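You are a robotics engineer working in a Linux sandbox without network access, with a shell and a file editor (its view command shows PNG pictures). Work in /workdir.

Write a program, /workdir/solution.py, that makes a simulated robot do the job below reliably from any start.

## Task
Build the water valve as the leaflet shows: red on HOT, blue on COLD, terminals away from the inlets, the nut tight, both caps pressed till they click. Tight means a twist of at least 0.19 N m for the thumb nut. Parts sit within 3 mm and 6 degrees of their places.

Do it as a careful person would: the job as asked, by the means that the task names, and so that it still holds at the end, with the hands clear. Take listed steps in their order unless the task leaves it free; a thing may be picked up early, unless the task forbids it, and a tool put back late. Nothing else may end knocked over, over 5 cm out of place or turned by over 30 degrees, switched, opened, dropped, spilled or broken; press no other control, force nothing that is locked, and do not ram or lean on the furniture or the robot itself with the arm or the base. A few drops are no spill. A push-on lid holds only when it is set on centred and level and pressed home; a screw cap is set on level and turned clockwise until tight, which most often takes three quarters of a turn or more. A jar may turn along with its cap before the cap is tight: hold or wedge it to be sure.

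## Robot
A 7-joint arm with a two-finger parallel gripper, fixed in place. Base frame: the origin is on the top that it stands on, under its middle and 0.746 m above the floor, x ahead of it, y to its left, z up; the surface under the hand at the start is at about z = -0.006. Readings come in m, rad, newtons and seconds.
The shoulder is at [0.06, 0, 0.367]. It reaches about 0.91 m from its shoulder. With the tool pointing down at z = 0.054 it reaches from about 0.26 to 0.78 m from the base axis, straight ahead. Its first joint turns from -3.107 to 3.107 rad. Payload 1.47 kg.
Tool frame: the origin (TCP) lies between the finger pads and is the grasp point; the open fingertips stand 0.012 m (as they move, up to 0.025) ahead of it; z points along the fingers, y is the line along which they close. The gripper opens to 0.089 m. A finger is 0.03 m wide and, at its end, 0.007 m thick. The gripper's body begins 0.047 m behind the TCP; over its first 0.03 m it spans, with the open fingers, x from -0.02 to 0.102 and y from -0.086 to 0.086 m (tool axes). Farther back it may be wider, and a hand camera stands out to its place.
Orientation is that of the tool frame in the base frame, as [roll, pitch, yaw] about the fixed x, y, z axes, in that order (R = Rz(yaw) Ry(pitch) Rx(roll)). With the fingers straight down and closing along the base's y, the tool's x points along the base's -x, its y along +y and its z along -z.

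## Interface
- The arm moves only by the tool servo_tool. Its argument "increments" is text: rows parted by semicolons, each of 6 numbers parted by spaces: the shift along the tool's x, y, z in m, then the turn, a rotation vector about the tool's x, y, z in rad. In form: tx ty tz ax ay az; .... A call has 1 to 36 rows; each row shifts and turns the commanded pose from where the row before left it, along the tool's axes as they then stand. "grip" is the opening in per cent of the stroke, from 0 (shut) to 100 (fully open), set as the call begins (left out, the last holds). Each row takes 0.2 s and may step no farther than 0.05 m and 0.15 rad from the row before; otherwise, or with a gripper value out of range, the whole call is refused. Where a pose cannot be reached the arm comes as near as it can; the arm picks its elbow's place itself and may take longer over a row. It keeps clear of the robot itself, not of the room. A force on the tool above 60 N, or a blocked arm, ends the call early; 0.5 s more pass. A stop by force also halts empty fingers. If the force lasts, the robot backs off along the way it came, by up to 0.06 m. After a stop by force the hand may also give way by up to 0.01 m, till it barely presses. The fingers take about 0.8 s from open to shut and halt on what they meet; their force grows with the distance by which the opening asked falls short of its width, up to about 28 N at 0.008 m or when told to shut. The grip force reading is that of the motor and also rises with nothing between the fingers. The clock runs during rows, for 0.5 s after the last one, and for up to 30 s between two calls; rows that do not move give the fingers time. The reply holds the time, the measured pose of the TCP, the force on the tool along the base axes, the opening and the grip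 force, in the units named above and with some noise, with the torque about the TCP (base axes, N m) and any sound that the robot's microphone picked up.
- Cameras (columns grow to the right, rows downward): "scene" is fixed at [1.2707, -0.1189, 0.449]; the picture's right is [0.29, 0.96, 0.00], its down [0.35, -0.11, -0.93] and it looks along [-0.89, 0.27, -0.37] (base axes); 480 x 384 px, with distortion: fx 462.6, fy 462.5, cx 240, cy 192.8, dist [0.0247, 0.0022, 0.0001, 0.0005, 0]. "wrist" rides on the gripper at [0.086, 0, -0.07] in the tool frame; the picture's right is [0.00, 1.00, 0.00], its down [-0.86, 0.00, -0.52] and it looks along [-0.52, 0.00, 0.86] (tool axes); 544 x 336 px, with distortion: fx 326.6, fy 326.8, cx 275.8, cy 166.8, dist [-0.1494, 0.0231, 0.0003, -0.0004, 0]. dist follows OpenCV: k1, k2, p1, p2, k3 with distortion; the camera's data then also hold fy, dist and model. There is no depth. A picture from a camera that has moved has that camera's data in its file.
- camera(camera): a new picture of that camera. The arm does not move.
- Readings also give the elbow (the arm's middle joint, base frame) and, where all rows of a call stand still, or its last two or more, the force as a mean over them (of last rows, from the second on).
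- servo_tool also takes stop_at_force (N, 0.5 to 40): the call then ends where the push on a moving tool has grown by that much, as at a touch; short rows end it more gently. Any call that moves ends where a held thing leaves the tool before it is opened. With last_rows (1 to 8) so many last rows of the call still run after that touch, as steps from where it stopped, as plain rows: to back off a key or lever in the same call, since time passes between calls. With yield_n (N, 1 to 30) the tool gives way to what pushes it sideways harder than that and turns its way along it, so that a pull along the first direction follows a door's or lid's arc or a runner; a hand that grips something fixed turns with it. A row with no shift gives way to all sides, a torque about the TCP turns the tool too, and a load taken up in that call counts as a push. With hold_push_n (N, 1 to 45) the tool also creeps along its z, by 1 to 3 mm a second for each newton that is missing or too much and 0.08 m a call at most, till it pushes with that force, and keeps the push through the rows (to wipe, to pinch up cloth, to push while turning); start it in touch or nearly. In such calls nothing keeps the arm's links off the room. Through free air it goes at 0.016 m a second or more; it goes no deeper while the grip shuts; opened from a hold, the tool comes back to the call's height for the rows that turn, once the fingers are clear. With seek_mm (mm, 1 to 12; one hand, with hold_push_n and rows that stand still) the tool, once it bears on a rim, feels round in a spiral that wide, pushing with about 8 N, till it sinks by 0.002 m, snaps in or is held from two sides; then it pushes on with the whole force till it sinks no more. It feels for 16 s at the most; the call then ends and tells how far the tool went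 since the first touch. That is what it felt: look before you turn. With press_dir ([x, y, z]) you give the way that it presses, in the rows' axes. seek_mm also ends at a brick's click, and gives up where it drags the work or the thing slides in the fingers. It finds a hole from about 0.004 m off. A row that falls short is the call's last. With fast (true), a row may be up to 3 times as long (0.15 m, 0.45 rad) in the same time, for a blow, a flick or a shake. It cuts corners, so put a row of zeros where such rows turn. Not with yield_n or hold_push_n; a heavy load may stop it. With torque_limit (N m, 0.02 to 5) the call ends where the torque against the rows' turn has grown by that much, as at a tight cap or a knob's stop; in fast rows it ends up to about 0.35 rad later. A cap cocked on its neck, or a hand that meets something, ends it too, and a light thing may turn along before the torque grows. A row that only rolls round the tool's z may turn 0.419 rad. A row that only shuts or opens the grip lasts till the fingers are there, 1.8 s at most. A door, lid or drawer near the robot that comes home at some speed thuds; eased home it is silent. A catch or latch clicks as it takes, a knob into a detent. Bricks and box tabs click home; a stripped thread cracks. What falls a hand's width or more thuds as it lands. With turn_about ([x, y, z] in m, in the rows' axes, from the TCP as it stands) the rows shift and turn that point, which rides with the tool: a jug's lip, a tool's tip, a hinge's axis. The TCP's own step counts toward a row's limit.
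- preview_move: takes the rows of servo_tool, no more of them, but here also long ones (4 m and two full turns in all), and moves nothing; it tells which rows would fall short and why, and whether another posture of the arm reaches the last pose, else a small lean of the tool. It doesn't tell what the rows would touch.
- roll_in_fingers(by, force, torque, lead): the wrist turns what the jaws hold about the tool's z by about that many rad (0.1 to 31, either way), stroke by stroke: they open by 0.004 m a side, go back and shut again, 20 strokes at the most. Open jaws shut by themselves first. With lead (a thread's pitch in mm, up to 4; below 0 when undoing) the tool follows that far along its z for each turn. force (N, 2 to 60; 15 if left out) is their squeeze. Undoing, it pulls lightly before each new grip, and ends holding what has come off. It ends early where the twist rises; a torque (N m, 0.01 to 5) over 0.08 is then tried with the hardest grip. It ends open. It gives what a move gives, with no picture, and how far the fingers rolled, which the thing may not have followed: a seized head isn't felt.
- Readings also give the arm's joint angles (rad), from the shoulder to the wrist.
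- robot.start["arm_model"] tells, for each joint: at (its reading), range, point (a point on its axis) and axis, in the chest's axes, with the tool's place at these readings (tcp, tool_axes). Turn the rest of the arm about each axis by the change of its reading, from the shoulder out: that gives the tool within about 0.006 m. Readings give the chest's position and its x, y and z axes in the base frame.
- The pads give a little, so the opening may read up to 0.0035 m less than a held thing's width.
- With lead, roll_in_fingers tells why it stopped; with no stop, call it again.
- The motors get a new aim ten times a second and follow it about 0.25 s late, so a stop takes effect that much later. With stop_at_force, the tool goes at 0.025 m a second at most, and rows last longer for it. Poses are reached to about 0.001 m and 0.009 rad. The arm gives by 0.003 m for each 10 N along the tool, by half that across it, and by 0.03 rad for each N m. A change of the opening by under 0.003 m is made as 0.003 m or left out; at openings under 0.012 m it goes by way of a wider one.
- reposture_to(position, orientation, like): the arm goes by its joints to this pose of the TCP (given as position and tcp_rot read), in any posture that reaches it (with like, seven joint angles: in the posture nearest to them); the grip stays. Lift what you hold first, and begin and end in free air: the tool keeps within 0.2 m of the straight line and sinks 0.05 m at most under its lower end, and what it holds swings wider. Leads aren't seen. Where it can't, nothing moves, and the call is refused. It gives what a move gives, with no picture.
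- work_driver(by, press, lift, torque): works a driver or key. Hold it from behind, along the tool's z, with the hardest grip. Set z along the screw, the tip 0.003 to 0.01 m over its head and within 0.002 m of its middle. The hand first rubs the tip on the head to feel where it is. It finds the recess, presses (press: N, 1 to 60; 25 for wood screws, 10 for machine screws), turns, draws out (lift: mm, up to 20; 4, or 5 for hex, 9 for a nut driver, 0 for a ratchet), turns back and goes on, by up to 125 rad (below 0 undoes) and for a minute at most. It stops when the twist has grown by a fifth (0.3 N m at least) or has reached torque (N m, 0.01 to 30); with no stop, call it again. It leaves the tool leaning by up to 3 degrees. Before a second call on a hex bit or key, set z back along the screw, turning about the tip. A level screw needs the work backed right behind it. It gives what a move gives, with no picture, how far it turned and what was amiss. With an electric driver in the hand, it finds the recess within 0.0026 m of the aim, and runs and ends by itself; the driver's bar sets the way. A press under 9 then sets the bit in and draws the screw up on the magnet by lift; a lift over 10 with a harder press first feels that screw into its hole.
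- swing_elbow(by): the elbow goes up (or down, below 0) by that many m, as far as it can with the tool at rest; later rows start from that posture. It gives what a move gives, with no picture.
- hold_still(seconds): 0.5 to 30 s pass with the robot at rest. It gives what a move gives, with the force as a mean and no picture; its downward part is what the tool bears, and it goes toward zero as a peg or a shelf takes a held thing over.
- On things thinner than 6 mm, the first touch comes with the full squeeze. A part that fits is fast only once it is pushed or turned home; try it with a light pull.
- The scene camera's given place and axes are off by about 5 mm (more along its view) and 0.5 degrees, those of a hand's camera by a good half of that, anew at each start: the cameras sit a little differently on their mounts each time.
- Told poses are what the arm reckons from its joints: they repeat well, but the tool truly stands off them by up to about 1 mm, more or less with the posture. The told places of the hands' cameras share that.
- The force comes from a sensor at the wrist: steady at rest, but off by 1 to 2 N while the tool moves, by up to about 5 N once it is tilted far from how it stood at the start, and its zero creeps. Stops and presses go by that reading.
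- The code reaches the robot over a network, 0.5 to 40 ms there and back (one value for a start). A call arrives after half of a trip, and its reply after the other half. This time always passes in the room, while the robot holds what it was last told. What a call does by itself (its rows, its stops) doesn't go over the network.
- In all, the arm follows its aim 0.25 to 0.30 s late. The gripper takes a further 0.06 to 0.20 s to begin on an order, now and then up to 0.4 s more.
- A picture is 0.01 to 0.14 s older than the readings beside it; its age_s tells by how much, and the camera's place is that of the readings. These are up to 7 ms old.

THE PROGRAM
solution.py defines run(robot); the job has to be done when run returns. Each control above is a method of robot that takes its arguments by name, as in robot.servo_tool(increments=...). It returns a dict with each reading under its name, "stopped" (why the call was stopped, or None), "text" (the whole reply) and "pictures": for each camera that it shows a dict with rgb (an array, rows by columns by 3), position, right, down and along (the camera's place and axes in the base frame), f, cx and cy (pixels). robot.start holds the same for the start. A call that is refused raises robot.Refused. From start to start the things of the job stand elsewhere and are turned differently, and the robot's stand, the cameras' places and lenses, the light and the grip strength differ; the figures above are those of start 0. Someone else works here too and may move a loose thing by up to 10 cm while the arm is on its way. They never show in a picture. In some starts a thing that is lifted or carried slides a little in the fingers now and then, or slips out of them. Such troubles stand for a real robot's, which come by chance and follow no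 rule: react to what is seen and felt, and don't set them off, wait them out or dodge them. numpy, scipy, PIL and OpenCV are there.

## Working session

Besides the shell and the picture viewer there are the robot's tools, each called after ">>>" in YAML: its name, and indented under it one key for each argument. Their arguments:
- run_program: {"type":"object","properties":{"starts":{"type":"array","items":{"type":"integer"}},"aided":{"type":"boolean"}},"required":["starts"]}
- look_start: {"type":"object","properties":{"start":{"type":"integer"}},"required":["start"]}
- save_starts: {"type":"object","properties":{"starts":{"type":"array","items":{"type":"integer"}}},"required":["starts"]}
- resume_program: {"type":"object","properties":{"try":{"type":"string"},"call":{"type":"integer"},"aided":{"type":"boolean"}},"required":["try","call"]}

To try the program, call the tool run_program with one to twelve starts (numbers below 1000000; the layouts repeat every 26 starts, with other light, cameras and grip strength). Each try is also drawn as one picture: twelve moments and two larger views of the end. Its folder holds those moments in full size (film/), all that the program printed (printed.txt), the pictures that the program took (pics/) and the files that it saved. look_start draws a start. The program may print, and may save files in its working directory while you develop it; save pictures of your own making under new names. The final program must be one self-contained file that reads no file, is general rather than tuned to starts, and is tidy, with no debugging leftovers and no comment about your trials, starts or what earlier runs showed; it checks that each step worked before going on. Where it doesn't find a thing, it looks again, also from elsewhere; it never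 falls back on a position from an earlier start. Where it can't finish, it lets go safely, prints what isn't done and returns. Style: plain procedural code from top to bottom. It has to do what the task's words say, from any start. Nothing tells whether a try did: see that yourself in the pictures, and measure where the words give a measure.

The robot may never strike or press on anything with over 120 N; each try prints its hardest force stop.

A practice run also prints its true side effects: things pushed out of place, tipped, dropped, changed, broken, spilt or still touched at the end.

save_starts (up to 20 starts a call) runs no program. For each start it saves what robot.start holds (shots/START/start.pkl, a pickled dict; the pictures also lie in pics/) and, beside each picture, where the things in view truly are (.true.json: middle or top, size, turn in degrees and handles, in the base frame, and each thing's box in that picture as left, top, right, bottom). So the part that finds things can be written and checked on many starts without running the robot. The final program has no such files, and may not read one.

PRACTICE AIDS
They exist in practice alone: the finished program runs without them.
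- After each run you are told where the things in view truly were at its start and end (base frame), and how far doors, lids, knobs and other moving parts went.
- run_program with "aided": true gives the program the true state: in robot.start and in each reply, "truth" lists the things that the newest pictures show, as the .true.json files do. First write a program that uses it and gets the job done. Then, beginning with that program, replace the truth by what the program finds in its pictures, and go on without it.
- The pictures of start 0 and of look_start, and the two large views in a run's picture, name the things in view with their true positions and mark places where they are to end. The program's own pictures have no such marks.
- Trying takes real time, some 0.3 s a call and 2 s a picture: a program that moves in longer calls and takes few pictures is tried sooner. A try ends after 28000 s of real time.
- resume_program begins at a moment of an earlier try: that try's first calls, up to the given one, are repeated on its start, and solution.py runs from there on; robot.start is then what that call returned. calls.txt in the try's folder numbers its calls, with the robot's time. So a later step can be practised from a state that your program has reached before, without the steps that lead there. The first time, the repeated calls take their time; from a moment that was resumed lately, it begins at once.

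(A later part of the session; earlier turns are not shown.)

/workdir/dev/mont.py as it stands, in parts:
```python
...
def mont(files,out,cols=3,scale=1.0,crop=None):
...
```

```bash
cd /workdir; ls; ls dev runs; cat dev/lib0.py; cat dev/geo.py
```

```text
dev
pics
runs
shots
solution.py
start0
dev:
e1.py
e2.py
e3.py
e4.py
e5.py
e6.py
fitdev.py
fp.py
fv.py
geo.py
lib0.py
mont.py
v0.pkl

runs:
003_start1
004_start0
005_start0
006_start0
007_start0
008_start0
009_start1
009_start14
009_start17
009_start2
009_start20
009_start3
009_start4
009_start5
009_start6
009_start7
009_start8
009_start9
import numpy as np, cv2, pickle, time
from scipy.spatial.transform import Rotation as Rot
S={}
def pose(r): return np.array(r['position'],float), Rot.from_euler('xyz',r['tcp_rot']).as_matrix()
def down(yaw,tilt=0.0):
    # camera looks toward heading yaw; tilt>0 swings the fingers toward the heading
    return Rot.from_euler('z',yaw).as_matrix()@Rot.from_euler('y',-tilt).as_matrix()@np.diag([-1.,1,-1])
def rows_to(p0,R0,p1,R1,step=0.04,turn=0.13):
    rv=Rot.from_matrix(R0.T@R1).as_rotvec()
    n=max(1,int(np.ceil(max(np.linalg.norm(p1-p0)/step,np.linalg.norm(rv)/turn))))
    out=[];R=R0
    for i in range(n):
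        out.append(np.r_[R.T@(p1-p0)/n,rv/n]);R=R@Rot.from_rotvec(rv/n).as_matrix()
    return out
def txt(rows): return '; '.join(' '.join('%.6f'%v for v in r) for r in rows)
def servo(rows,**k):
    r=S['robot'].servo_tool(increments=txt(rows),**k);S['r']=r;return r
def go(p,R=None,step=0.04,turn=0.13,**k):
    p=np.array(p,float)
    while True:
        p0,R0=pose(S['r'])
        if R is None:R=R0
        rows=rows_to(p0,R0,p,R,step,turn)
        r=servo(rows[:36],**k)
        if len(rows)<=36 or r['stopped']:break
    p1,R1=pose(r)
    print('go',p.round(4),'err',((p1-p)*1000).round(1),Rot.from_matrix(R.T@R1).as_rotvec().round(4),'F',r['contact_force'],'w',r['width'],r['stopped'],'t',r['time_s'])
    return r
LOG=[]
def snap(tag='',cam='wrist'):
    r=S['robot'].camera(camera=cam)
    if 'position' in r:S['r']=r
    LOG.append((tag,r));return r
def dump(): pickle.dump(LOG,open('log.pkl','wb'))
def view(target,yaw,tilt,dist,**k):
    R=down(yaw,tilt)
    al=R@np.array([-0.5161,0,0.8566])
    cam=np.array(target)-al*dist
    return go(cam-R@np.array([0.086,0,-0.07]),R,**k)
def wrap(a): return (a+np.pi)%(2*np.pi)-np.pi
def azim(p): return np.arctan2(p[1],p[0]-0.06)
def ht(R): return np.arctan2(-R[0,1],R[1,1]), np.arctan2(-R[2,0],-R[2,2])
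def mv(p,yaw,tilt=0.0,step=0.04,**k):
    p=np.array(p,float)
    for it in range(4):
        p0,R0=pose(S['r']);y0,t0=ht(R0)
        q7=S['r']['joint angles'][6]
        rel0=-q7+wrap(y0-azim(p0)-np.pi+q7);rel1=wrap(yaw-azim(p)-np.pi)
        dy=rel1-rel0+azim(p)-azim(p0)
        n=max(1,int(np.ceil(max(np.linalg.norm(p-p0)/step,np.hypot(dy,tilt-t0)/0.12))))
        rows=[];pa,Ra=p0,R0
        for i in range(1,n+1):
            s=i/n;pb=p0+(p-p0)*s;Rb=down(y0+dy*s,t0+(tilt-t0)*s)
            rows+=rows_to(pa,Ra,pb,Rb,0.049,0.149);pa,Ra=pb,Rb
        rows.append(np.zeros(6))
        r=servo(rows[:36],**k)
        if len(rows)<=36 or r['stopped']:break
    p1,R1=pose(r)
    print('mv',p.round(4),round(yaw,2),round(tilt,2),'err',((p1-p)*1000).round(1),Rot.from_matrix(down(yaw,tilt).T@R1).as_rotvec().round(4),'F',r['contact_force'],'w',r['width'],r['stopped'],'t',r['time_s'],'q',r['joint angles'])
    return r
def view(target,yaw,tilt,dist,**k):
    R=down(yaw,tilt)
    al=R@np.array([-0.5161,0,0.8566])
    cam=np.array(target)-al*dist
    return mv(cam-R@np.array([0.086,0,-0.07]),yaw,tilt,**k)
def snap(tag='',cam='wrist'):
    r=S['robot'].camera(camera=cam)
    LOG.append((tag,r,S['r']));return r
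def planar(p,R):
    a=R[:,2];P=np.array(p)-0.2468*a-[0.06,0,0.367];az=np.arctan2(P[1],P[0])
    out=np.array([np.cos(az),np.sin(az),0]);th=np.arctan2(a@out,-a[2])
    r=P@out-0.076*np.cos(th);z=P[2]-0.076*np.sin(th);d=min(np.hypot(r,z),0.648)
    l1,l2=0.29767,0.35116
    inner=np.arccos(np.clip((l1*l1+l2*l2-d*d)/(2*l1*l2),-1,1));sh=np.arccos(np.clip((l1*l1+d*d-l2*l2)/(2*l1*d),-1,1))
    q2=np.arctan2(r,z)-sh-0.1773;q4=np.pi+0.1773+0.2225-inner;q6=np.pi-th-q2-q4
    return [az,q2,0,q4,0,q6,-wrap(ht(R)[0]-az-np.pi)]
def rp(p,yaw,tilt=0.0):
    R=down(yaw,tilt);p=np.array(p,float);q=planar(p,R);t=time.time()
    try: r=S['robot'].reposture_to(position=p.tolist(),orientation=Rot.from_matrix(R).as_euler('xyz').tolist(),like=[float(v) for v in q])
    except S['robot'].Refused as e:
        print('rp refused',p.round(3),round(yaw,2),tilt,e);return None
    S['r']=r;p1,R1=pose(r)
    print('rp',p.round(4),round(yaw,2),round(tilt,2),'err',((p1-p)*1000).round(1),Rot.from_matrix(R.T@R1).as_rotvec().round(4),r['stopped'],'t',r['time_s'],'q',r['joint angles'],'dq',np.abs(np.array(r['joint angles'])-q).max().round(3),'real',round(time.time()-t,1))
    return r
def rview(target,yaw,tilt,dist):
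    R=down(yaw,tilt)
    al=R@np.array([-0.5161,0,0.8566])
    cam=np.array(target)-al*dist
    r=rp(cam-R@np.array([0.086,0,-0.07]),yaw,tilt)
    if r: servo([np.zeros(6)])
    return r
import numpy as np, cv2, pickle
from scipy.spatial.transform import Rotation as Rot
from scipy.optimize import least_squares
def cam(p,cal=np.zeros(6)):
    R=np.array([p['right'],p['down'],p['along']],float).T
    u,_,vt=np.linalg.svd(R);R=u@vt
    return np.array(p['position'])+R@cal[:3], R@Rot.from_rotvec(cal[3:6]).as_matrix()
def proj(p,X,cal=np.zeros(6)):
    c,R=cam(p,cal);Y=(np.asarray(X)-c)@R
    x=Y[...,0]/Y[...,2];y=Y[...,1]/Y[...,2];r2=x*x+y*y
    k1,k2,p1,p2,k3=p['dist'];g=1+k1*r2+k2*r2**2+k3*r2**3
    fs=1+(cal[6] if len(cal)>6 else 0)
    return np.stack([fs*p['f']*(x*g+2*p1*x*y+p2*(r2+2*x*x))+p['cx'],fs*p['fy']*(y*g+p1*(r2+2*y*y)+2*p2*x*y)+p['cy']],-1)
def ray(p,uv,cal=np.zeros(6)):
    K=np.array([[p['f'],0,p['cx']],[0,p['fy'],p['cy']],[0,0,1]])
    n=cv2.undistortPointsIter(np.array(uv,float).reshape(-1,1,2),K,np.array(p['dist'],float),None,None,(3,30,1e-9)).reshape(-1,2)
    c,R=cam(p,cal);d=np.c_[n,np.ones(len(n))]@R.T
    return c,d/np.linalg.norm(d,axis=1)[:,None]
def onz(p,uv,z,cal=np.zeros(6)):
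    c,d=ray(p,uv,cal);return c+d*((z-c[2])/d[:,2])[:,None]
def tri(obs,cal=np.zeros(6)):
    A=np.zeros((3,3));b=np.zeros(3)
    for p,uv in obs:
        c,d=ray(p,uv,cal);M=np.eye(3)-np.outer(d[0],d[0]);A+=M;b+=M@c
    return np.linalg.solve(A,b)
```

```bash
cd /workdir; cat dev/fitdev.py; cat dev/fv.py; cat dev/fp.py; cat dev/e5.py; cat dev/e6.py; cat dev/mont.py
```

```text
from geo import *
from mont import mont
def feat(p):
    if 'feat' not in p:
        p['feat']=cv2.GaussianBlur(p['rgb'].astype(np.float32),(0,0),0.6)
    return p['feat']
def circ(c,r,n=48):
    a=np.arange(n)*2*np.pi/n
    return np.array(c)+r*np.c_[np.cos(a),np.sin(a),0*a],np.c_[-np.sin(a),np.cos(a),0*a]
def line(a,b,n=10):
    a=np.array(a,float);b=np.array(b,float);s=(np.arange(n)+.5)/n
    return a+np.outer(s,b-a),np.tile((b-a)/np.linalg.norm(b-a),(n,1))
def rect(x0,x1,y0,y1,z,n=10):
    c=[(x0,y0,z),(x1,y0,z),(x1,y1,z),(x0,y1,z)]
    return cat([line(c[i],c[(i+1)%4],n) for i in range(4)])
def cat(l): return np.vstack([a for a,b in l]),np.vstack([b for a,b in l])
def hidden(P,eye,cyls):
    d=eye-P;d/=np.linalg.norm(d,axis=1)[:,None]
    Q=P[:,None]+d[:,None]*np.r_[np.arange(0.8,6,0.6),np.arange(6,100,1.5)][:,None]
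    h=np.zeros(len(P),bool)
    for x,y,ri,ro,z0,z1 in cyls:
        r=np.hypot(Q[...,0]-x,Q[...,1]-y);h|=((r>=ri)&(r<ro-0.02)&(Q[...,2]>z0)&(Q[...,2]<z1)).any(1)
    return h
def search(p,uv,n,k):
    s=np.arange(-k-1,k+1.01,0.25);t=np.c_[-n[:,1],n[:,0]]
    pr=0
    for o in(-1,0,1):
        g=(uv[:,None]+n[:,None]*s[:,None]+o*t[:,None]).astype(np.float32)
        pr=pr+cv2.remap(feat(p),g[...,0],g[...,1],cv2.INTER_CUBIC,borderMode=cv2.BORDER_REPLICATE)/3
    e=np.linalg.norm(pr[:,6:]-pr[:,:-6],axis=2);s=s[3:-3]
    pk=(e[:,1:-1]>=e[:,:-2])&(e[:,1:-1]>e[:,2:])
    v=e[:,1:-1]*pk*np.exp(-(s[1:-1]/k)**2);j=v.argmax(1)+1;i=np.arange(len(j))
    a,b,c=e[i,j-1],e[i,j],e[i,j+1]
    return s[j]+0.125*(a-c)/np.minimum(a-2*b+c,-1e-6)*(v.max(1)>0),v.max(1)
def fit(pics,model,x0,free,ks=(6,4,2.5,1.5,1.5),out=None,crop=None,scale=2,cols=4):
    # model(x,pic)-> P(mm world),T,visible
    x=dict(x0)
    def calv(x): return np.array([x['c0']/1e3,x['c1']/1e3,x['c2']/1e3,x['c3']/1e3,x['c4']/1e3,x['c5']/1e3,x['c6']/1e3])
    for k in ks:
        obs=[]
        for p in pics:
            P,T,vis=model(x,p,True);uv=proj(p,P/1e3,calv(x));t=proj(p,(P+T*0.1)/1e3,calv(x))-uv;t/=np.linalg.norm(t,axis=1)[:,None];n=np.c_[t[:,1],-t[:,0]]
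            d,e=search(p,uv,n,k)
            ok=vis&(e>8)&(uv[:,0]>4)&(uv[:,0]<540)&(uv[:,1]>4)&(uv[:,1]<332)
            obs.append((ok,(uv+n*d[:,None])[ok],n[ok]))
        def res(v):
            y=dict(x);y.update(zip(free,v))
            return np.concatenate([((proj(p,model(y,p,False)[0][ok]/1e3,calv(y))-q)*n).sum(1) for p,(ok,q,n) in zip(pics,obs)]+[(v-np.array([x0[f] for f in free]))*0.02])
        s=least_squares(res,[x[f] for f in free],loss='cauchy',f_scale=k/5,x_scale=1.0,diff_step=None,max_nfev=15)
        x.update(zip(free,s.x))
    print('med res',np.median(abs(s.fun)).round(3),len(s.fun),{f:round(float(x[f]),2) for f in free})
    if out:
        ims=[]
        for p in pics:
            im=cv2.resize(p['rgb'][...,::-1].copy(),None,fx=scale,fy=scale,interpolation=cv2.INTER_CUBIC)
            P,T,vis=model(x,p,True);uv=proj(p,P[vis]/1e3,calv(x))
            for q in uv: cv2.circle(im,tuple(np.round((q+.5)*scale-.5).astype(int)),1,(255,0,255),-1)
            c=((uv.min(0)+uv.max(0))/2*scale)
            im=cv2.getRectSubPix(im,(int(crop[0]*scale),int(crop[1]*scale)),tuple(np.round(c).tolist()))
            ims.append(im[::-1,::-1].copy())
        mont(ims,out,cols)
    return x
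from fitdev import *
L=pickle.load(open('/workdir/runs/005_start0/log.pkl','rb'))
B=[r['pictures']['wrist'] for t,r,_ in L if t=='body']
def model(x,p,v):
    l=[];cy=[]
    for s in(-1,1):
        u=s*x['a']
        l+=[circ((u,0,x['zc']),x['rco']),circ((u,0,x['zc']),x['rci']),circ((u,0,x['zf']),x['rf']),circ((u,-x['b'],x['zi']),x['rio']),circ((u,-x['b'],x['zi']),x['rii']),circ((u,-x['b'],x['zd']),x['rd']),circ((u,-x['b'],x['zk']),x['rk']),
            rect(u-x['lw'],u+x['lw'],x['l0'],x['l1'],x['zp'])]
        cy+=[(u,0,x['rci'],x['rco'],0,x['zc']),(u,-x['b'],x['rii'],x['rio'],0,x['zi']),(u,-x['b'],x['rii'],x['rk'],x['zk']-3,x['zk'])]
    l+=[rect(-x['pw'],x['pw'],x['p0'],x['p1'],x['zp'],20),rect(-x['bw'],x['bw'],x['b0'],x['b1'],x['zb'],20),circ((0,0,x['zs']),x['rs'],16)]
    cy+=[(0,0,0,5,0,76),(0,0,0,3,0,89)]+[(0,v_,0,7,15,28) for v_ in range(8,44,4)]
    P,T=cat(l);R=Rot.from_euler('z',x['yaw']/1e3).as_matrix();o=np.array([x['x'],x['y'],0])
    vis=~hidden(P,R.T@(p['position']*1e3-o),cy) if v else None
    return P@R.T+o,T@R.T,vis
x=dict(x=472.1,y=204,yaw=0,a=28.2,b=51,zc=35.5,rco=16.5,rci=12.5,zf=27,rf=12.5,zi=49.5,rio=13.2,rii=10,zd=39,rd=5.5,zk=40,rk=15,lw=18,l0=-81,l1=-69,zp=9,pw=71,p0=-82,p1=23,bw=80,b0=-87,b1=33,zb=6,zs=91,rs=2.5,**{f'c{i}':0 for i in range(7)})
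if __name__=='__main__':
    x=fit(B,model,x,['x','y','yaw','zc','zi','zp','zb','a','b']+[f'c{i}' for i in range(6)],ks=(6,4,3))
    x=fit(B,model,x,[k for k in x if k!='c6'],ks=(4,3,2,1.5),out='/tmp/m.png',crop=(320,300),scale=2,cols=3)
    pickle.dump(x,open('v0.pkl','wb'))
    x=fit(B,model,x,list(x),ks=(1.5,))
from fitdev import *
import sys
L=pickle.load(open('/workdir/runs/006_start0/log.pkl','rb'))
L5=pickle.load(open('/workdir/runs/005_start0/log.pkl','rb'))
v0=pickle.load(open('v0.pkl','rb'));cal={k:v for k,v in v0.items() if k[0]=='c'}
def sides(eye,r,z0,z1,n=12):
    d=np.hypot(*eye[:2]);a=np.arctan2(eye[1],eye[0]);b=np.arccos(min(r/d,1))
    return cat([line((r*np.cos(a+s*b),r*np.sin(a+s*b),z0),(r*np.cos(a+s*b),r*np.sin(a+s*b),z1),n) for s in(-1,1)])
def mk(spec):
    def model(x,p,v):
        R=Rot.from_euler('z',x.get('yaw',0),degrees=True).as_matrix();o=np.array([x['x'],x['y'],x['z']]);eye=R.T@(p['position']*1e3-o)
        l,cy=spec(x,eye);P,T=cat(l)
        return P@R.T+o,T@R.T,(~hidden(P,eye,cy) if v else None)
    return model
def dia(x,e): return [circ((0,0,x['h']),x['ro']),circ((0,0,x['h']),x['ri']),circ((0,0,x['t']),x['ro']),circ((0,0,x['t']),x['R']),circ((0,0,0),x['R']),sides(e,x['ro'],x['t'],x['h'])],[(0,0,0,x['R'],0,x['t']),(0,0,x['ri'],x['ro'],0,x['h'])]
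def plu(x,e): return [circ((0,0,x['h']),x['rt']),circ((0,0,x['h1']),x['R']),circ((0,0,x['h0']),x['R']),sides(e,x['R'],2,x['h1'],24)],[(0,0,0,x['R'],0,x['h1']),(0,0,0,x['rt'],0,x['h'])]
def tube(x,e): return [circ((0,0,x['h']),x['rt']),circ((0,0,x['hc']),x['rc']),circ((0,0,x['hf']),x['rc']),circ((0,0,x['hf']),x['R']),circ((0,0,x['h0']),x['R']),sides(e,x['r'],x['hc'],50,24),sides(e,x['rc'],x['hf'],x['hc'])],[(0,0,0,x['R'],x['h0'],x['hf']),(0,0,0,x['rc'],0,x['hc']),(0,0,0,x['r'],0,51),(0,0,0,x['rt'],0,x['h'])]
def sol(x,e): return [circ((0,0,x['h']),x['R']),circ((0,0,x['h']),x['ri']),circ((0,0,0),x['R']),sides(e,x['r'],2,24),line((-x['bw'],x['bl'],x['bh']),(x['bw'],x['bl'],x['bh']))]+[line((s*x['bw'],14,x['bh']),(s*x['bw'],x['bl'],x['bh'])) for s in(-1,1)]+[line((s*x['tw'],x['bl'],x['th']),(s*x['tw'],x['tl'],x['th'])) for s in(-1,1)]+[line((s*x['tw'],x['tl'],10),(s*x['tw'],x['tl'],x['th'])) for s in(-1,1)],[(0,0,x['ri'],x['r'],0,x['h'])]
def scr(x,e): return [circ((0,0,x['h1']),x['R']),circ((0,0,x['h0']),x['R']),circ((0,0,0),x['r0']),sides(e,x['R'],3,x['h1'])],[(0,0,0,x['R'],2,x['h1']),(0,0,0,8,2,20.5)]
def cap(x,e): return [circ((0,0,x['h']),x['rt']),circ((0,0,0),x['R']),sides(e,x['R'],1,24)],[(0,0,0,x['R'],0,x['h']-1)]
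def nut(x,e): return [circ((0,0,x['h']),x['R']),circ((0,0,x['h']),x['ri']),circ((0,0,x['h0']),x['R']),circ((0,0,0),x['r']),sides(e,x['R'],x['h0'],x['h']),sides(e,x['r'],0,x['h0'])],[(0,0,x['ri'],x['R'],x['h0'],x['h']),(0,0,0,x['r'],0,x['h0'])]
def yoke(x,e): return [circ((s*x['a'],0,x['h']),x['r']) for s in(-1,1)]+[circ((0,0,x['h']),x['ri']),rect(-x['l'],x['l'],-x['w'],x['w'],x['h'],20)],[]
J={'dia':(dia,dict(x=189,y=295,h=17,ro=6.5,ri=4.5,t=3,R=12)),'plu':(plu,dict(x=576,y=85,h=32,rt=2.6,h1=30,R=4,h0=0.5)),'tube':(tube,dict(x=335,y=28,h=55,rt=4.5,hc=18,rc=9.5,hf=7,h0=4,R=16,r=6.3)),
'sol':(sol,dict(x=421.3,y=26,yaw=-159,h=26,R=16,r=15.7,ri=7,bw=9,bl=22,bh=21,tw=5,tl=31,th=16)),'scr':(scr,dict(x=483,y=58,h1=18,h0=3,R=9.5,r0=9)),'cap':(cap,dict(x=593,y=34,h=26,rt=15.5,R=16)),'nut':(nut,dict(x=640,y=167,h=17,R=12.5,ri=3,h0=7,r=7)),'yoke':(yoke,dict(x=627,y=247,yaw=-17,h=15,a=29,r=7,ri=3.5,l=44,w=13))}
outs=[]
for n,(spec,x) in J.items():
    B=[r['pictures']['wrist'] for t,r,_ in (L5 if n=='dia' else L) if t==n];free=list(x)
    x.update(cal);x['z']=-6.0;print(n,end=' ')
    fit(B,mk(spec),x,free,ks=(3,2,1.5,1.5),out=f'/tmp/f_{n}.png',crop=(120,120) if n!='yoke' else (180,120),scale=3 if n!='yoke' else 2,cols=6)
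    outs.append(cv2.imread(f'/tmp/f_{n}.png')[:,:1800])
cv2.imwrite('/tmp/m.png',np.vstack(outs[:5]))
def cm(p,R=None,pad=0,step=0.04,**k):
    p0,R0=S['cmd'];R=R0 if R is None else R;p=np.array(p,float)
    r=servo(rows_to(p0,R0,p,R,step)+[np.zeros(6)]*pad,**k)
    if r['stopped'] and "row's line" in r['stopped']:
        d=(p-p0)/np.linalg.norm(p-p0);S['cmd']=(p0+d*((pose(r)[0]-p0)@d),R)
    else: S['cmd']=pose(r) if r['stopped'] else (p,R)
    return r
KN={'stopped','text','time_s','position','tcp_rot','contact_force','torque','width','grasp_force','joint angles','elbow',"joints allow a turn about the tool's z of",'chest position','chest axes','truth','pictures'}
def show(tag,r,ref):
    print('  ',tag,((np.array(r['position'])-ref)*1000).round(1),'F',r['contact_force'],'w',r['width'],r['grasp_force'],(r['stopped'] or '')[:170],{k:v for k,v in r.items() if k not in KN})
def run(robot):
    S['robot']=robot;S['r']=robot.start
    T=-0.006;V=np.array([0.4724,0.2046,0])
    rp([0.4,0.1,0.33],np.pi)
    D=np.radians
    jobs=[('dia',(0.1886,0.2947),None,9,13,(-29,0),36,44),('dia',(0.486,0.316),None,9,13,(29,0),36,44),
      ('plu',(0.5756,0.0845),None,17,8,(-29,0),39,53),('plu',(0.281,0.072),None,17,8,(29,0),39,53),
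      ('tube',(0.3351,0.0276),None,36,13,(-29,0),39,71),('tube',(0.328,0.154),None,36,13,(29,0),39,71),
      ('sol',(0.383+0.0075*np.sin(D(160)),0.289-0.0075*np.cos(D(160))),D(160+180),22,32,(-29,0),57.7,94),('sol',(0.4213,0.0259),D(-159.5+180+35),22,32,(29,0),57.7,94),
      ('yoke',(0.6267,0.2469),D(162.7),0.5,26,(0,0),83.7,101),('nut',(0.6394,0.1665),None,9,25,(0,0),86.7,101),
      ('scr',(0.4824,0.0576),None,11.5,19,(-29,-52),50,60),('scr',(0.147,0.229),None,11.5,19,(29,-52),50,60),
      ('cap',(0.5925,0.0335),None,8,32,(-29,-52),50,72)]
    for i,(n,c,h,g,w,t,seat,entry) in enumerate(jobs):
        print('==',n)
        if i==11: continue
        hh=azim(c)+np.pi if h is None else h
        z=T+(g+(12 if n=='yoke' else 0))/1000+0.025
        p=np.array([*c,0.17]);rp(p,hh);S['cmd']=(p,down(hh))
        cm([*c,z+0.04],grip=(w+12)/0.89,pad=1)
        r=cm([*c,z],step=0.01,stop_at_force=4);show('down',r,[*c,z]);snap(n+'0')
        r=cm(S['cmd'][0],grip=0,pad=4);show('shut',r,[*c,z]);snap(n+'1')
        off=down(hh).T@(np.array([*c,z])-r['position']);off[1]=0
        r=cm(p);show('up',r,p)
        ho=np.pi+(D(35) if i==7 else 0)
        q=V+[t[0]/1000,t[1]/1000,T+(seat+g)/1000+0.025]-down(ho)@off
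        p=np.array([q[0],q[1],0.18]);rp(p,ho);S['cmd']=(p,down(ho))
        r=cm(q+[0,0,(entry-seat+4)/1000],pad=1);show('hover',r,q);snap(n+'2')
        r=cm(q-[0,0,0.003],step=0.002,stop_at_force=5);show('in',r,q)
        if n=='nut':
            snap('nut3')
            for j in range(4):
                r=robot.roll_in_fingers(by=31,force=25,torque=0.25,lead=1.0);S['r']=r;show('roll',r,q);print(r['text']);snap('nut4')
                if 'twist' in r['text'] or 'torque limit' in r['text']:break
            S['cmd']=pose(r)
        elif n=='cap':
            r=cm(q-[0,0,0.015],step=0.001,stop_at_force=40);show('press',r,q)
        elif r['position'][2]-q[2]>0.002:
            r=servo([np.zeros(6)]*3,hold_push_n=8,seek_mm=2);show('seek',r,q);print(r['text']);S['cmd']=pose(r)
        r=cm(S['cmd'][0],grip=(w+7)/0.89,pad=3);show('open',r,q)
        cm([*S['cmd'][0][:2],0.17]);r=snap(n+'5')
        print([(t['name'],t['centre'],t['yaw'],t['tilt'],t['foot_top_z']) for t in r['truth'] if np.linalg.norm(np.array(t['centre'])[:2]-q[:2])<0.02])
    dump()
def cm(p,R=None,pad=0,step=0.04,**k):
    p0,R0=S['cmd'];R=R0 if R is None else R;p=np.array(p,float)
    r=servo(rows_to(p0,R0,p,R,step)+[np.zeros(6)]*pad,**k)
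    if r['stopped'] and "row's line" in r['stopped']:
        d=(p-p0)/np.linalg.norm(p-p0);S['cmd']=(p0+d*((pose(r)[0]-p0)@d),R)
    else: S['cmd']=pose(r) if r['stopped'] else (p,R)
    return r
KN={'stopped','text','time_s','position','tcp_rot','contact_force','torque','width','grasp_force','joint angles','elbow',"joints allow a turn about the tool's z of",'chest position','chest axes','truth','pictures'}
def show(tag,r,ref):
    print('  ',tag,((np.array(r['position'])-ref)*1000).round(1),'F',r['contact_force'],'w',r['width'],r['grasp_force'],(r['stopped'] or '')[:170],{k:v for k,v in r.items() if k not in KN})
def things(): return S['r']['truth']
def near(n,c):
    l=[t for t in things() if t['name']==n]
    return min(l,key=lambda t:np.linalg.norm(np.array(t['centre'])-c)) if l else None
def run(robot):
    S['robot']=robot;S['r']=robot.start;S['cmd']=pose(robot.start)
    cm([*S['cmd'][0][:2],0.38])
    for az in(0.9,0.3,-0.3,-0.9):
        rp([0.06+0.42*np.cos(az),0.42*np.sin(az),0.34],az+np.pi,-0.1);servo([np.zeros(6)]);snap('high')
    for az in(-0.5,0,0.5):
        rp([0.06+0.68*np.cos(az),0.68*np.sin(az),0.34],az+np.pi,-0.45);servo([np.zeros(6)]);snap('high')
    rp([0.42,0.0,0.34],np.pi);snap('s','scene');servo([np.zeros(6)]);snap('high');servo([np.zeros(6)])
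    T0=list(things());T=min(t['foot_top_z'][0] for t in T0)
    spec={'valve diaphragm':(9,13),'valve plunger':(17,8),'guide tube':(36,13),'red solenoid':(22,32),'blue solenoid':(22,32),'yoke plate':(12.5,26),'thumb nut':(9,25),'inlet screen':(11.5,19),'red dust cap':(8,32),'blue dust cap':(8,32)}
    mid=np.mean([t['centre'] for t in T0 if t['name'] in spec],0);rp([*mid[:2],0.32],azim(mid)+np.pi);rp([*mid[:2],0.2],azim(mid)+np.pi)
    def axis(t):
        c=np.array(t['centre'][:2]);a=np.radians(t['yaw'])
        return c+0.0075*np.array([np.sin(a),-np.cos(a)]) if 'sol' in t['name'] else c
    known=[dict(t) for t in T0]
    def moved(tag,skip=None):
        for k in known:
            t=near(k['name'],k['centre'])
            if t and k is not skip and 0.004<np.linalg.norm(np.array(t['centre'])-k['centre'])<0.12 and all(np.linalg.norm(np.array(t['centre'])-o['centre'])>0.003 for o in known):
                print('MOVED',tag,k['name'],k['centre'],k['yaw'],t['centre'],t['yaw'],t['tilt'],'tcp',S['r']['position'],S['r']['time_s']);k.update(t)
    for n,(g,w) in spec.items():
        for k in [k for k in known if k['name']==n]:
            c=axis(k);r=np.hypot(c[0]-0.06,c[1])
            if not 0.27<r<0.68: continue
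            hh=azim(c)+np.pi
            if n=='yoke plate': hh=hh+(np.radians(k['yaw'])-hh+np.pi/2)%np.pi-np.pi/2
            p=np.array([*c,0.17]);rp(p,hh);S['cmd']=(p,down(hh));moved('above')
            c=axis(k);cm([*c,0.17],grip=100,pad=1);snap(n+' A');cm([*c,0.09],pad=1);snap(n+' B');moved('low');c=axis(k);p[:2]=c
            z=T+g/1000+0.025
            cm([*c,z+0.04],grip=(w+12)/0.89,pad=1);moved('lower')
            r=cm([*c,z],step=0.02);moved('down')
            r=cm(S['cmd'][0],grip=0,pad=2);snap(n+' C')
            t=near(n,k['centre']);p0,R0=pose(S['r']);o0=R0.T@(t['centre']-p0)
            def chk(tag):
                t=near(n,S['r']['position']);p1,R1=pose(S['r'])
                if t is None: print('GONE',n,tag,S['r']['width'],S['r']['stopped']);return
                o=(R1.T@(t['centre']-p1)-o0)*1000
                print('SLID' if np.linalg.norm(o)>1.8 or t['tilt'] else 'held',n,tag,o.round(1),t['tilt'],t['centre'],S['r']['position'],S['r']['width'],S['r']['stopped'],S['r'].get('heard'))
            cm(p);chk('up')
            rp([*mid[:2],0.18],azim(mid)+np.pi);chk('carry');servo([np.zeros(6)]);snap(n+' D')
            rp(p,hh);S['cmd']=(p,down(hh));chk('back');snap(n+' E')
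            if S['r']['width']>0.004:
                cm([*c,z+0.015]);chk('low');cm([*c,z-0.004],step=0.004,stop_at_force=3)
            cm(S['cmd'][0],grip=(w+12)/0.89,pad=1);cm(p)
            t=near(n,k['centre'])
            if t:k.update(t)
    dump()
import sys,cv2,numpy as np,glob
def mont(files,out,cols=3,scale=1.0,crop=None):
    ims=[]
    for f in files:
        im=cv2.imread(f) if isinstance(f,str) else f
        if crop: im=im[crop[1]:crop[3],crop[0]:crop[2]]
        im=cv2.resize(im,None,fx=scale,fy=scale,interpolation=cv2.INTER_CUBIC)
        if isinstance(f,str): cv2.putText(im,f.split('/')[-1][:-4],(4,16),0,0.5,(0,255,255),1)
        ims.append(im)
    h=max(i.shape[0] for i in ims);w=max(i.shape[1] for i in ims)
    ims=[cv2.copyMakeBorder(i,0,h-i.shape[0],0,w-i.shape[1],0) for i in ims]
    while len(ims)%cols: ims.append(np.zeros_like(ims[0]))
    cv2.imwrite(out,np.vstack([np.hstack(ims[i:i+cols]) for i in range(0,len(ims),cols)]))
if __name__=='__main__':
    mont(sys.argv[3:],'/tmp/m.png',int(sys.argv[1]),float(sys.argv[2]))
```

```bash
cd /workdir; ls runs/009_start3 runs/009_start3/film | head -40; for s in 3 4 6 8 14; do echo == $s; grep -n -i "force\|blocked" runs/009_start$s/printed.txt | grep -v "changed by as much" | cut -c1-330 | head -5; done
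```

```text
runs/009_start3:
calls.txt
film
film.png
log.pkl
pics
printed.txt
solution.py

runs/009_start3/film:
00_0s.png
01_16s.png
02_33s.png
03_50s.png
04_67s.png
05_83s.png
06_106s.png
07_126s.png
08_151s.png
09_179s.png
10_210s.png
11_239s.png
== 3
5:rp [ 0.6568 -0.326   0.34  ] 2.64 -0.45 err [-112.1  -27.1    9.5] [-0.0455 -0.1283  0.1312] the force on the tool passed its limit at 245 N (the readings are from after the stop); the commanded pose is now the measured one t 16.4 q [-0.644, 0.197, 0.014, 1.838, 0.002, 0.785, 0.009] dq 0.209 real 1.0
== 4
== 6
7:rp [0.6568 0.326  0.34  ] 3.64 -0.45 err [  71.8 -209.    -0.6] [-0.1309  0.0105  0.3144] the force on the tool passed its limit at 87 N (the readings are from after the stop); the commanded pose is now the measured one t 26.0 q [0.154, 0.4, 0.019, 1.651, 0.01, 0.635, 0.007] dq 0.346 real 0.8
== 8
5:rp [ 0.6568 -0.326   0.34  ] 2.64 -0.45 err [-262.3  -23.4   10. ] [-0.0877 -0.2545  0.2933] the force on the tool passed its limit at 216 N (the readings are from after the stop); the commanded pose is now the measured one t 16.4 q [-0.853, -0.105, 0.042, 2.145, 0.017, 0.909, -0.016] dq 0.511 real 0.8
6:rp [0.74 0.   0.34] 3.14 -0.45 err [-333.9 -347.2    5.5] [-0.2438 -0.1568  0.7713] the force on the tool passed its limit at 67 N (the readings are from after the stop); the commanded pose is now the measured one t 18.2 q [-0.838, -0.126, 0.037, 2.208, 0.063, 0.794, -0.028] dq 0.838 real 1.0
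7:rp [0.6568 0.326  0.34  ] 3.64 -0.45 err [-237.7 -665.     5.4] [-0.4126 -0.0967  1.2201] the force on the tool passed its limit at 74 N (the readings are from after the stop); the commanded pose is now the measured one t 20.0 q [-0.817, -0.126, 0.038, 2.22, 0.094, 0.761, -0.04] dq 1.317 real 1.0
== 14
```

```bash
cd /workdir/dev; cat > sv.py <<'E'
import pickle,sys,cv2,numpy as np
from mont import mont
s=sys.argv[1];tag=sys.argv[2]
L=pickle.load(open(f'/workdir/runs/009_start{s}/log.pkl','rb'))
ims=[list(r['pictures'].values())[0]['rgb'][...,::-1].copy() for t,r,_ in L if t.endswith(tag)]
mont(ims,'/tmp/m.png',int(sys.argv[3]),float(sys.argv[4]))
E
python3 sv.py 3 high 3 1
```

```text
(no output)
```

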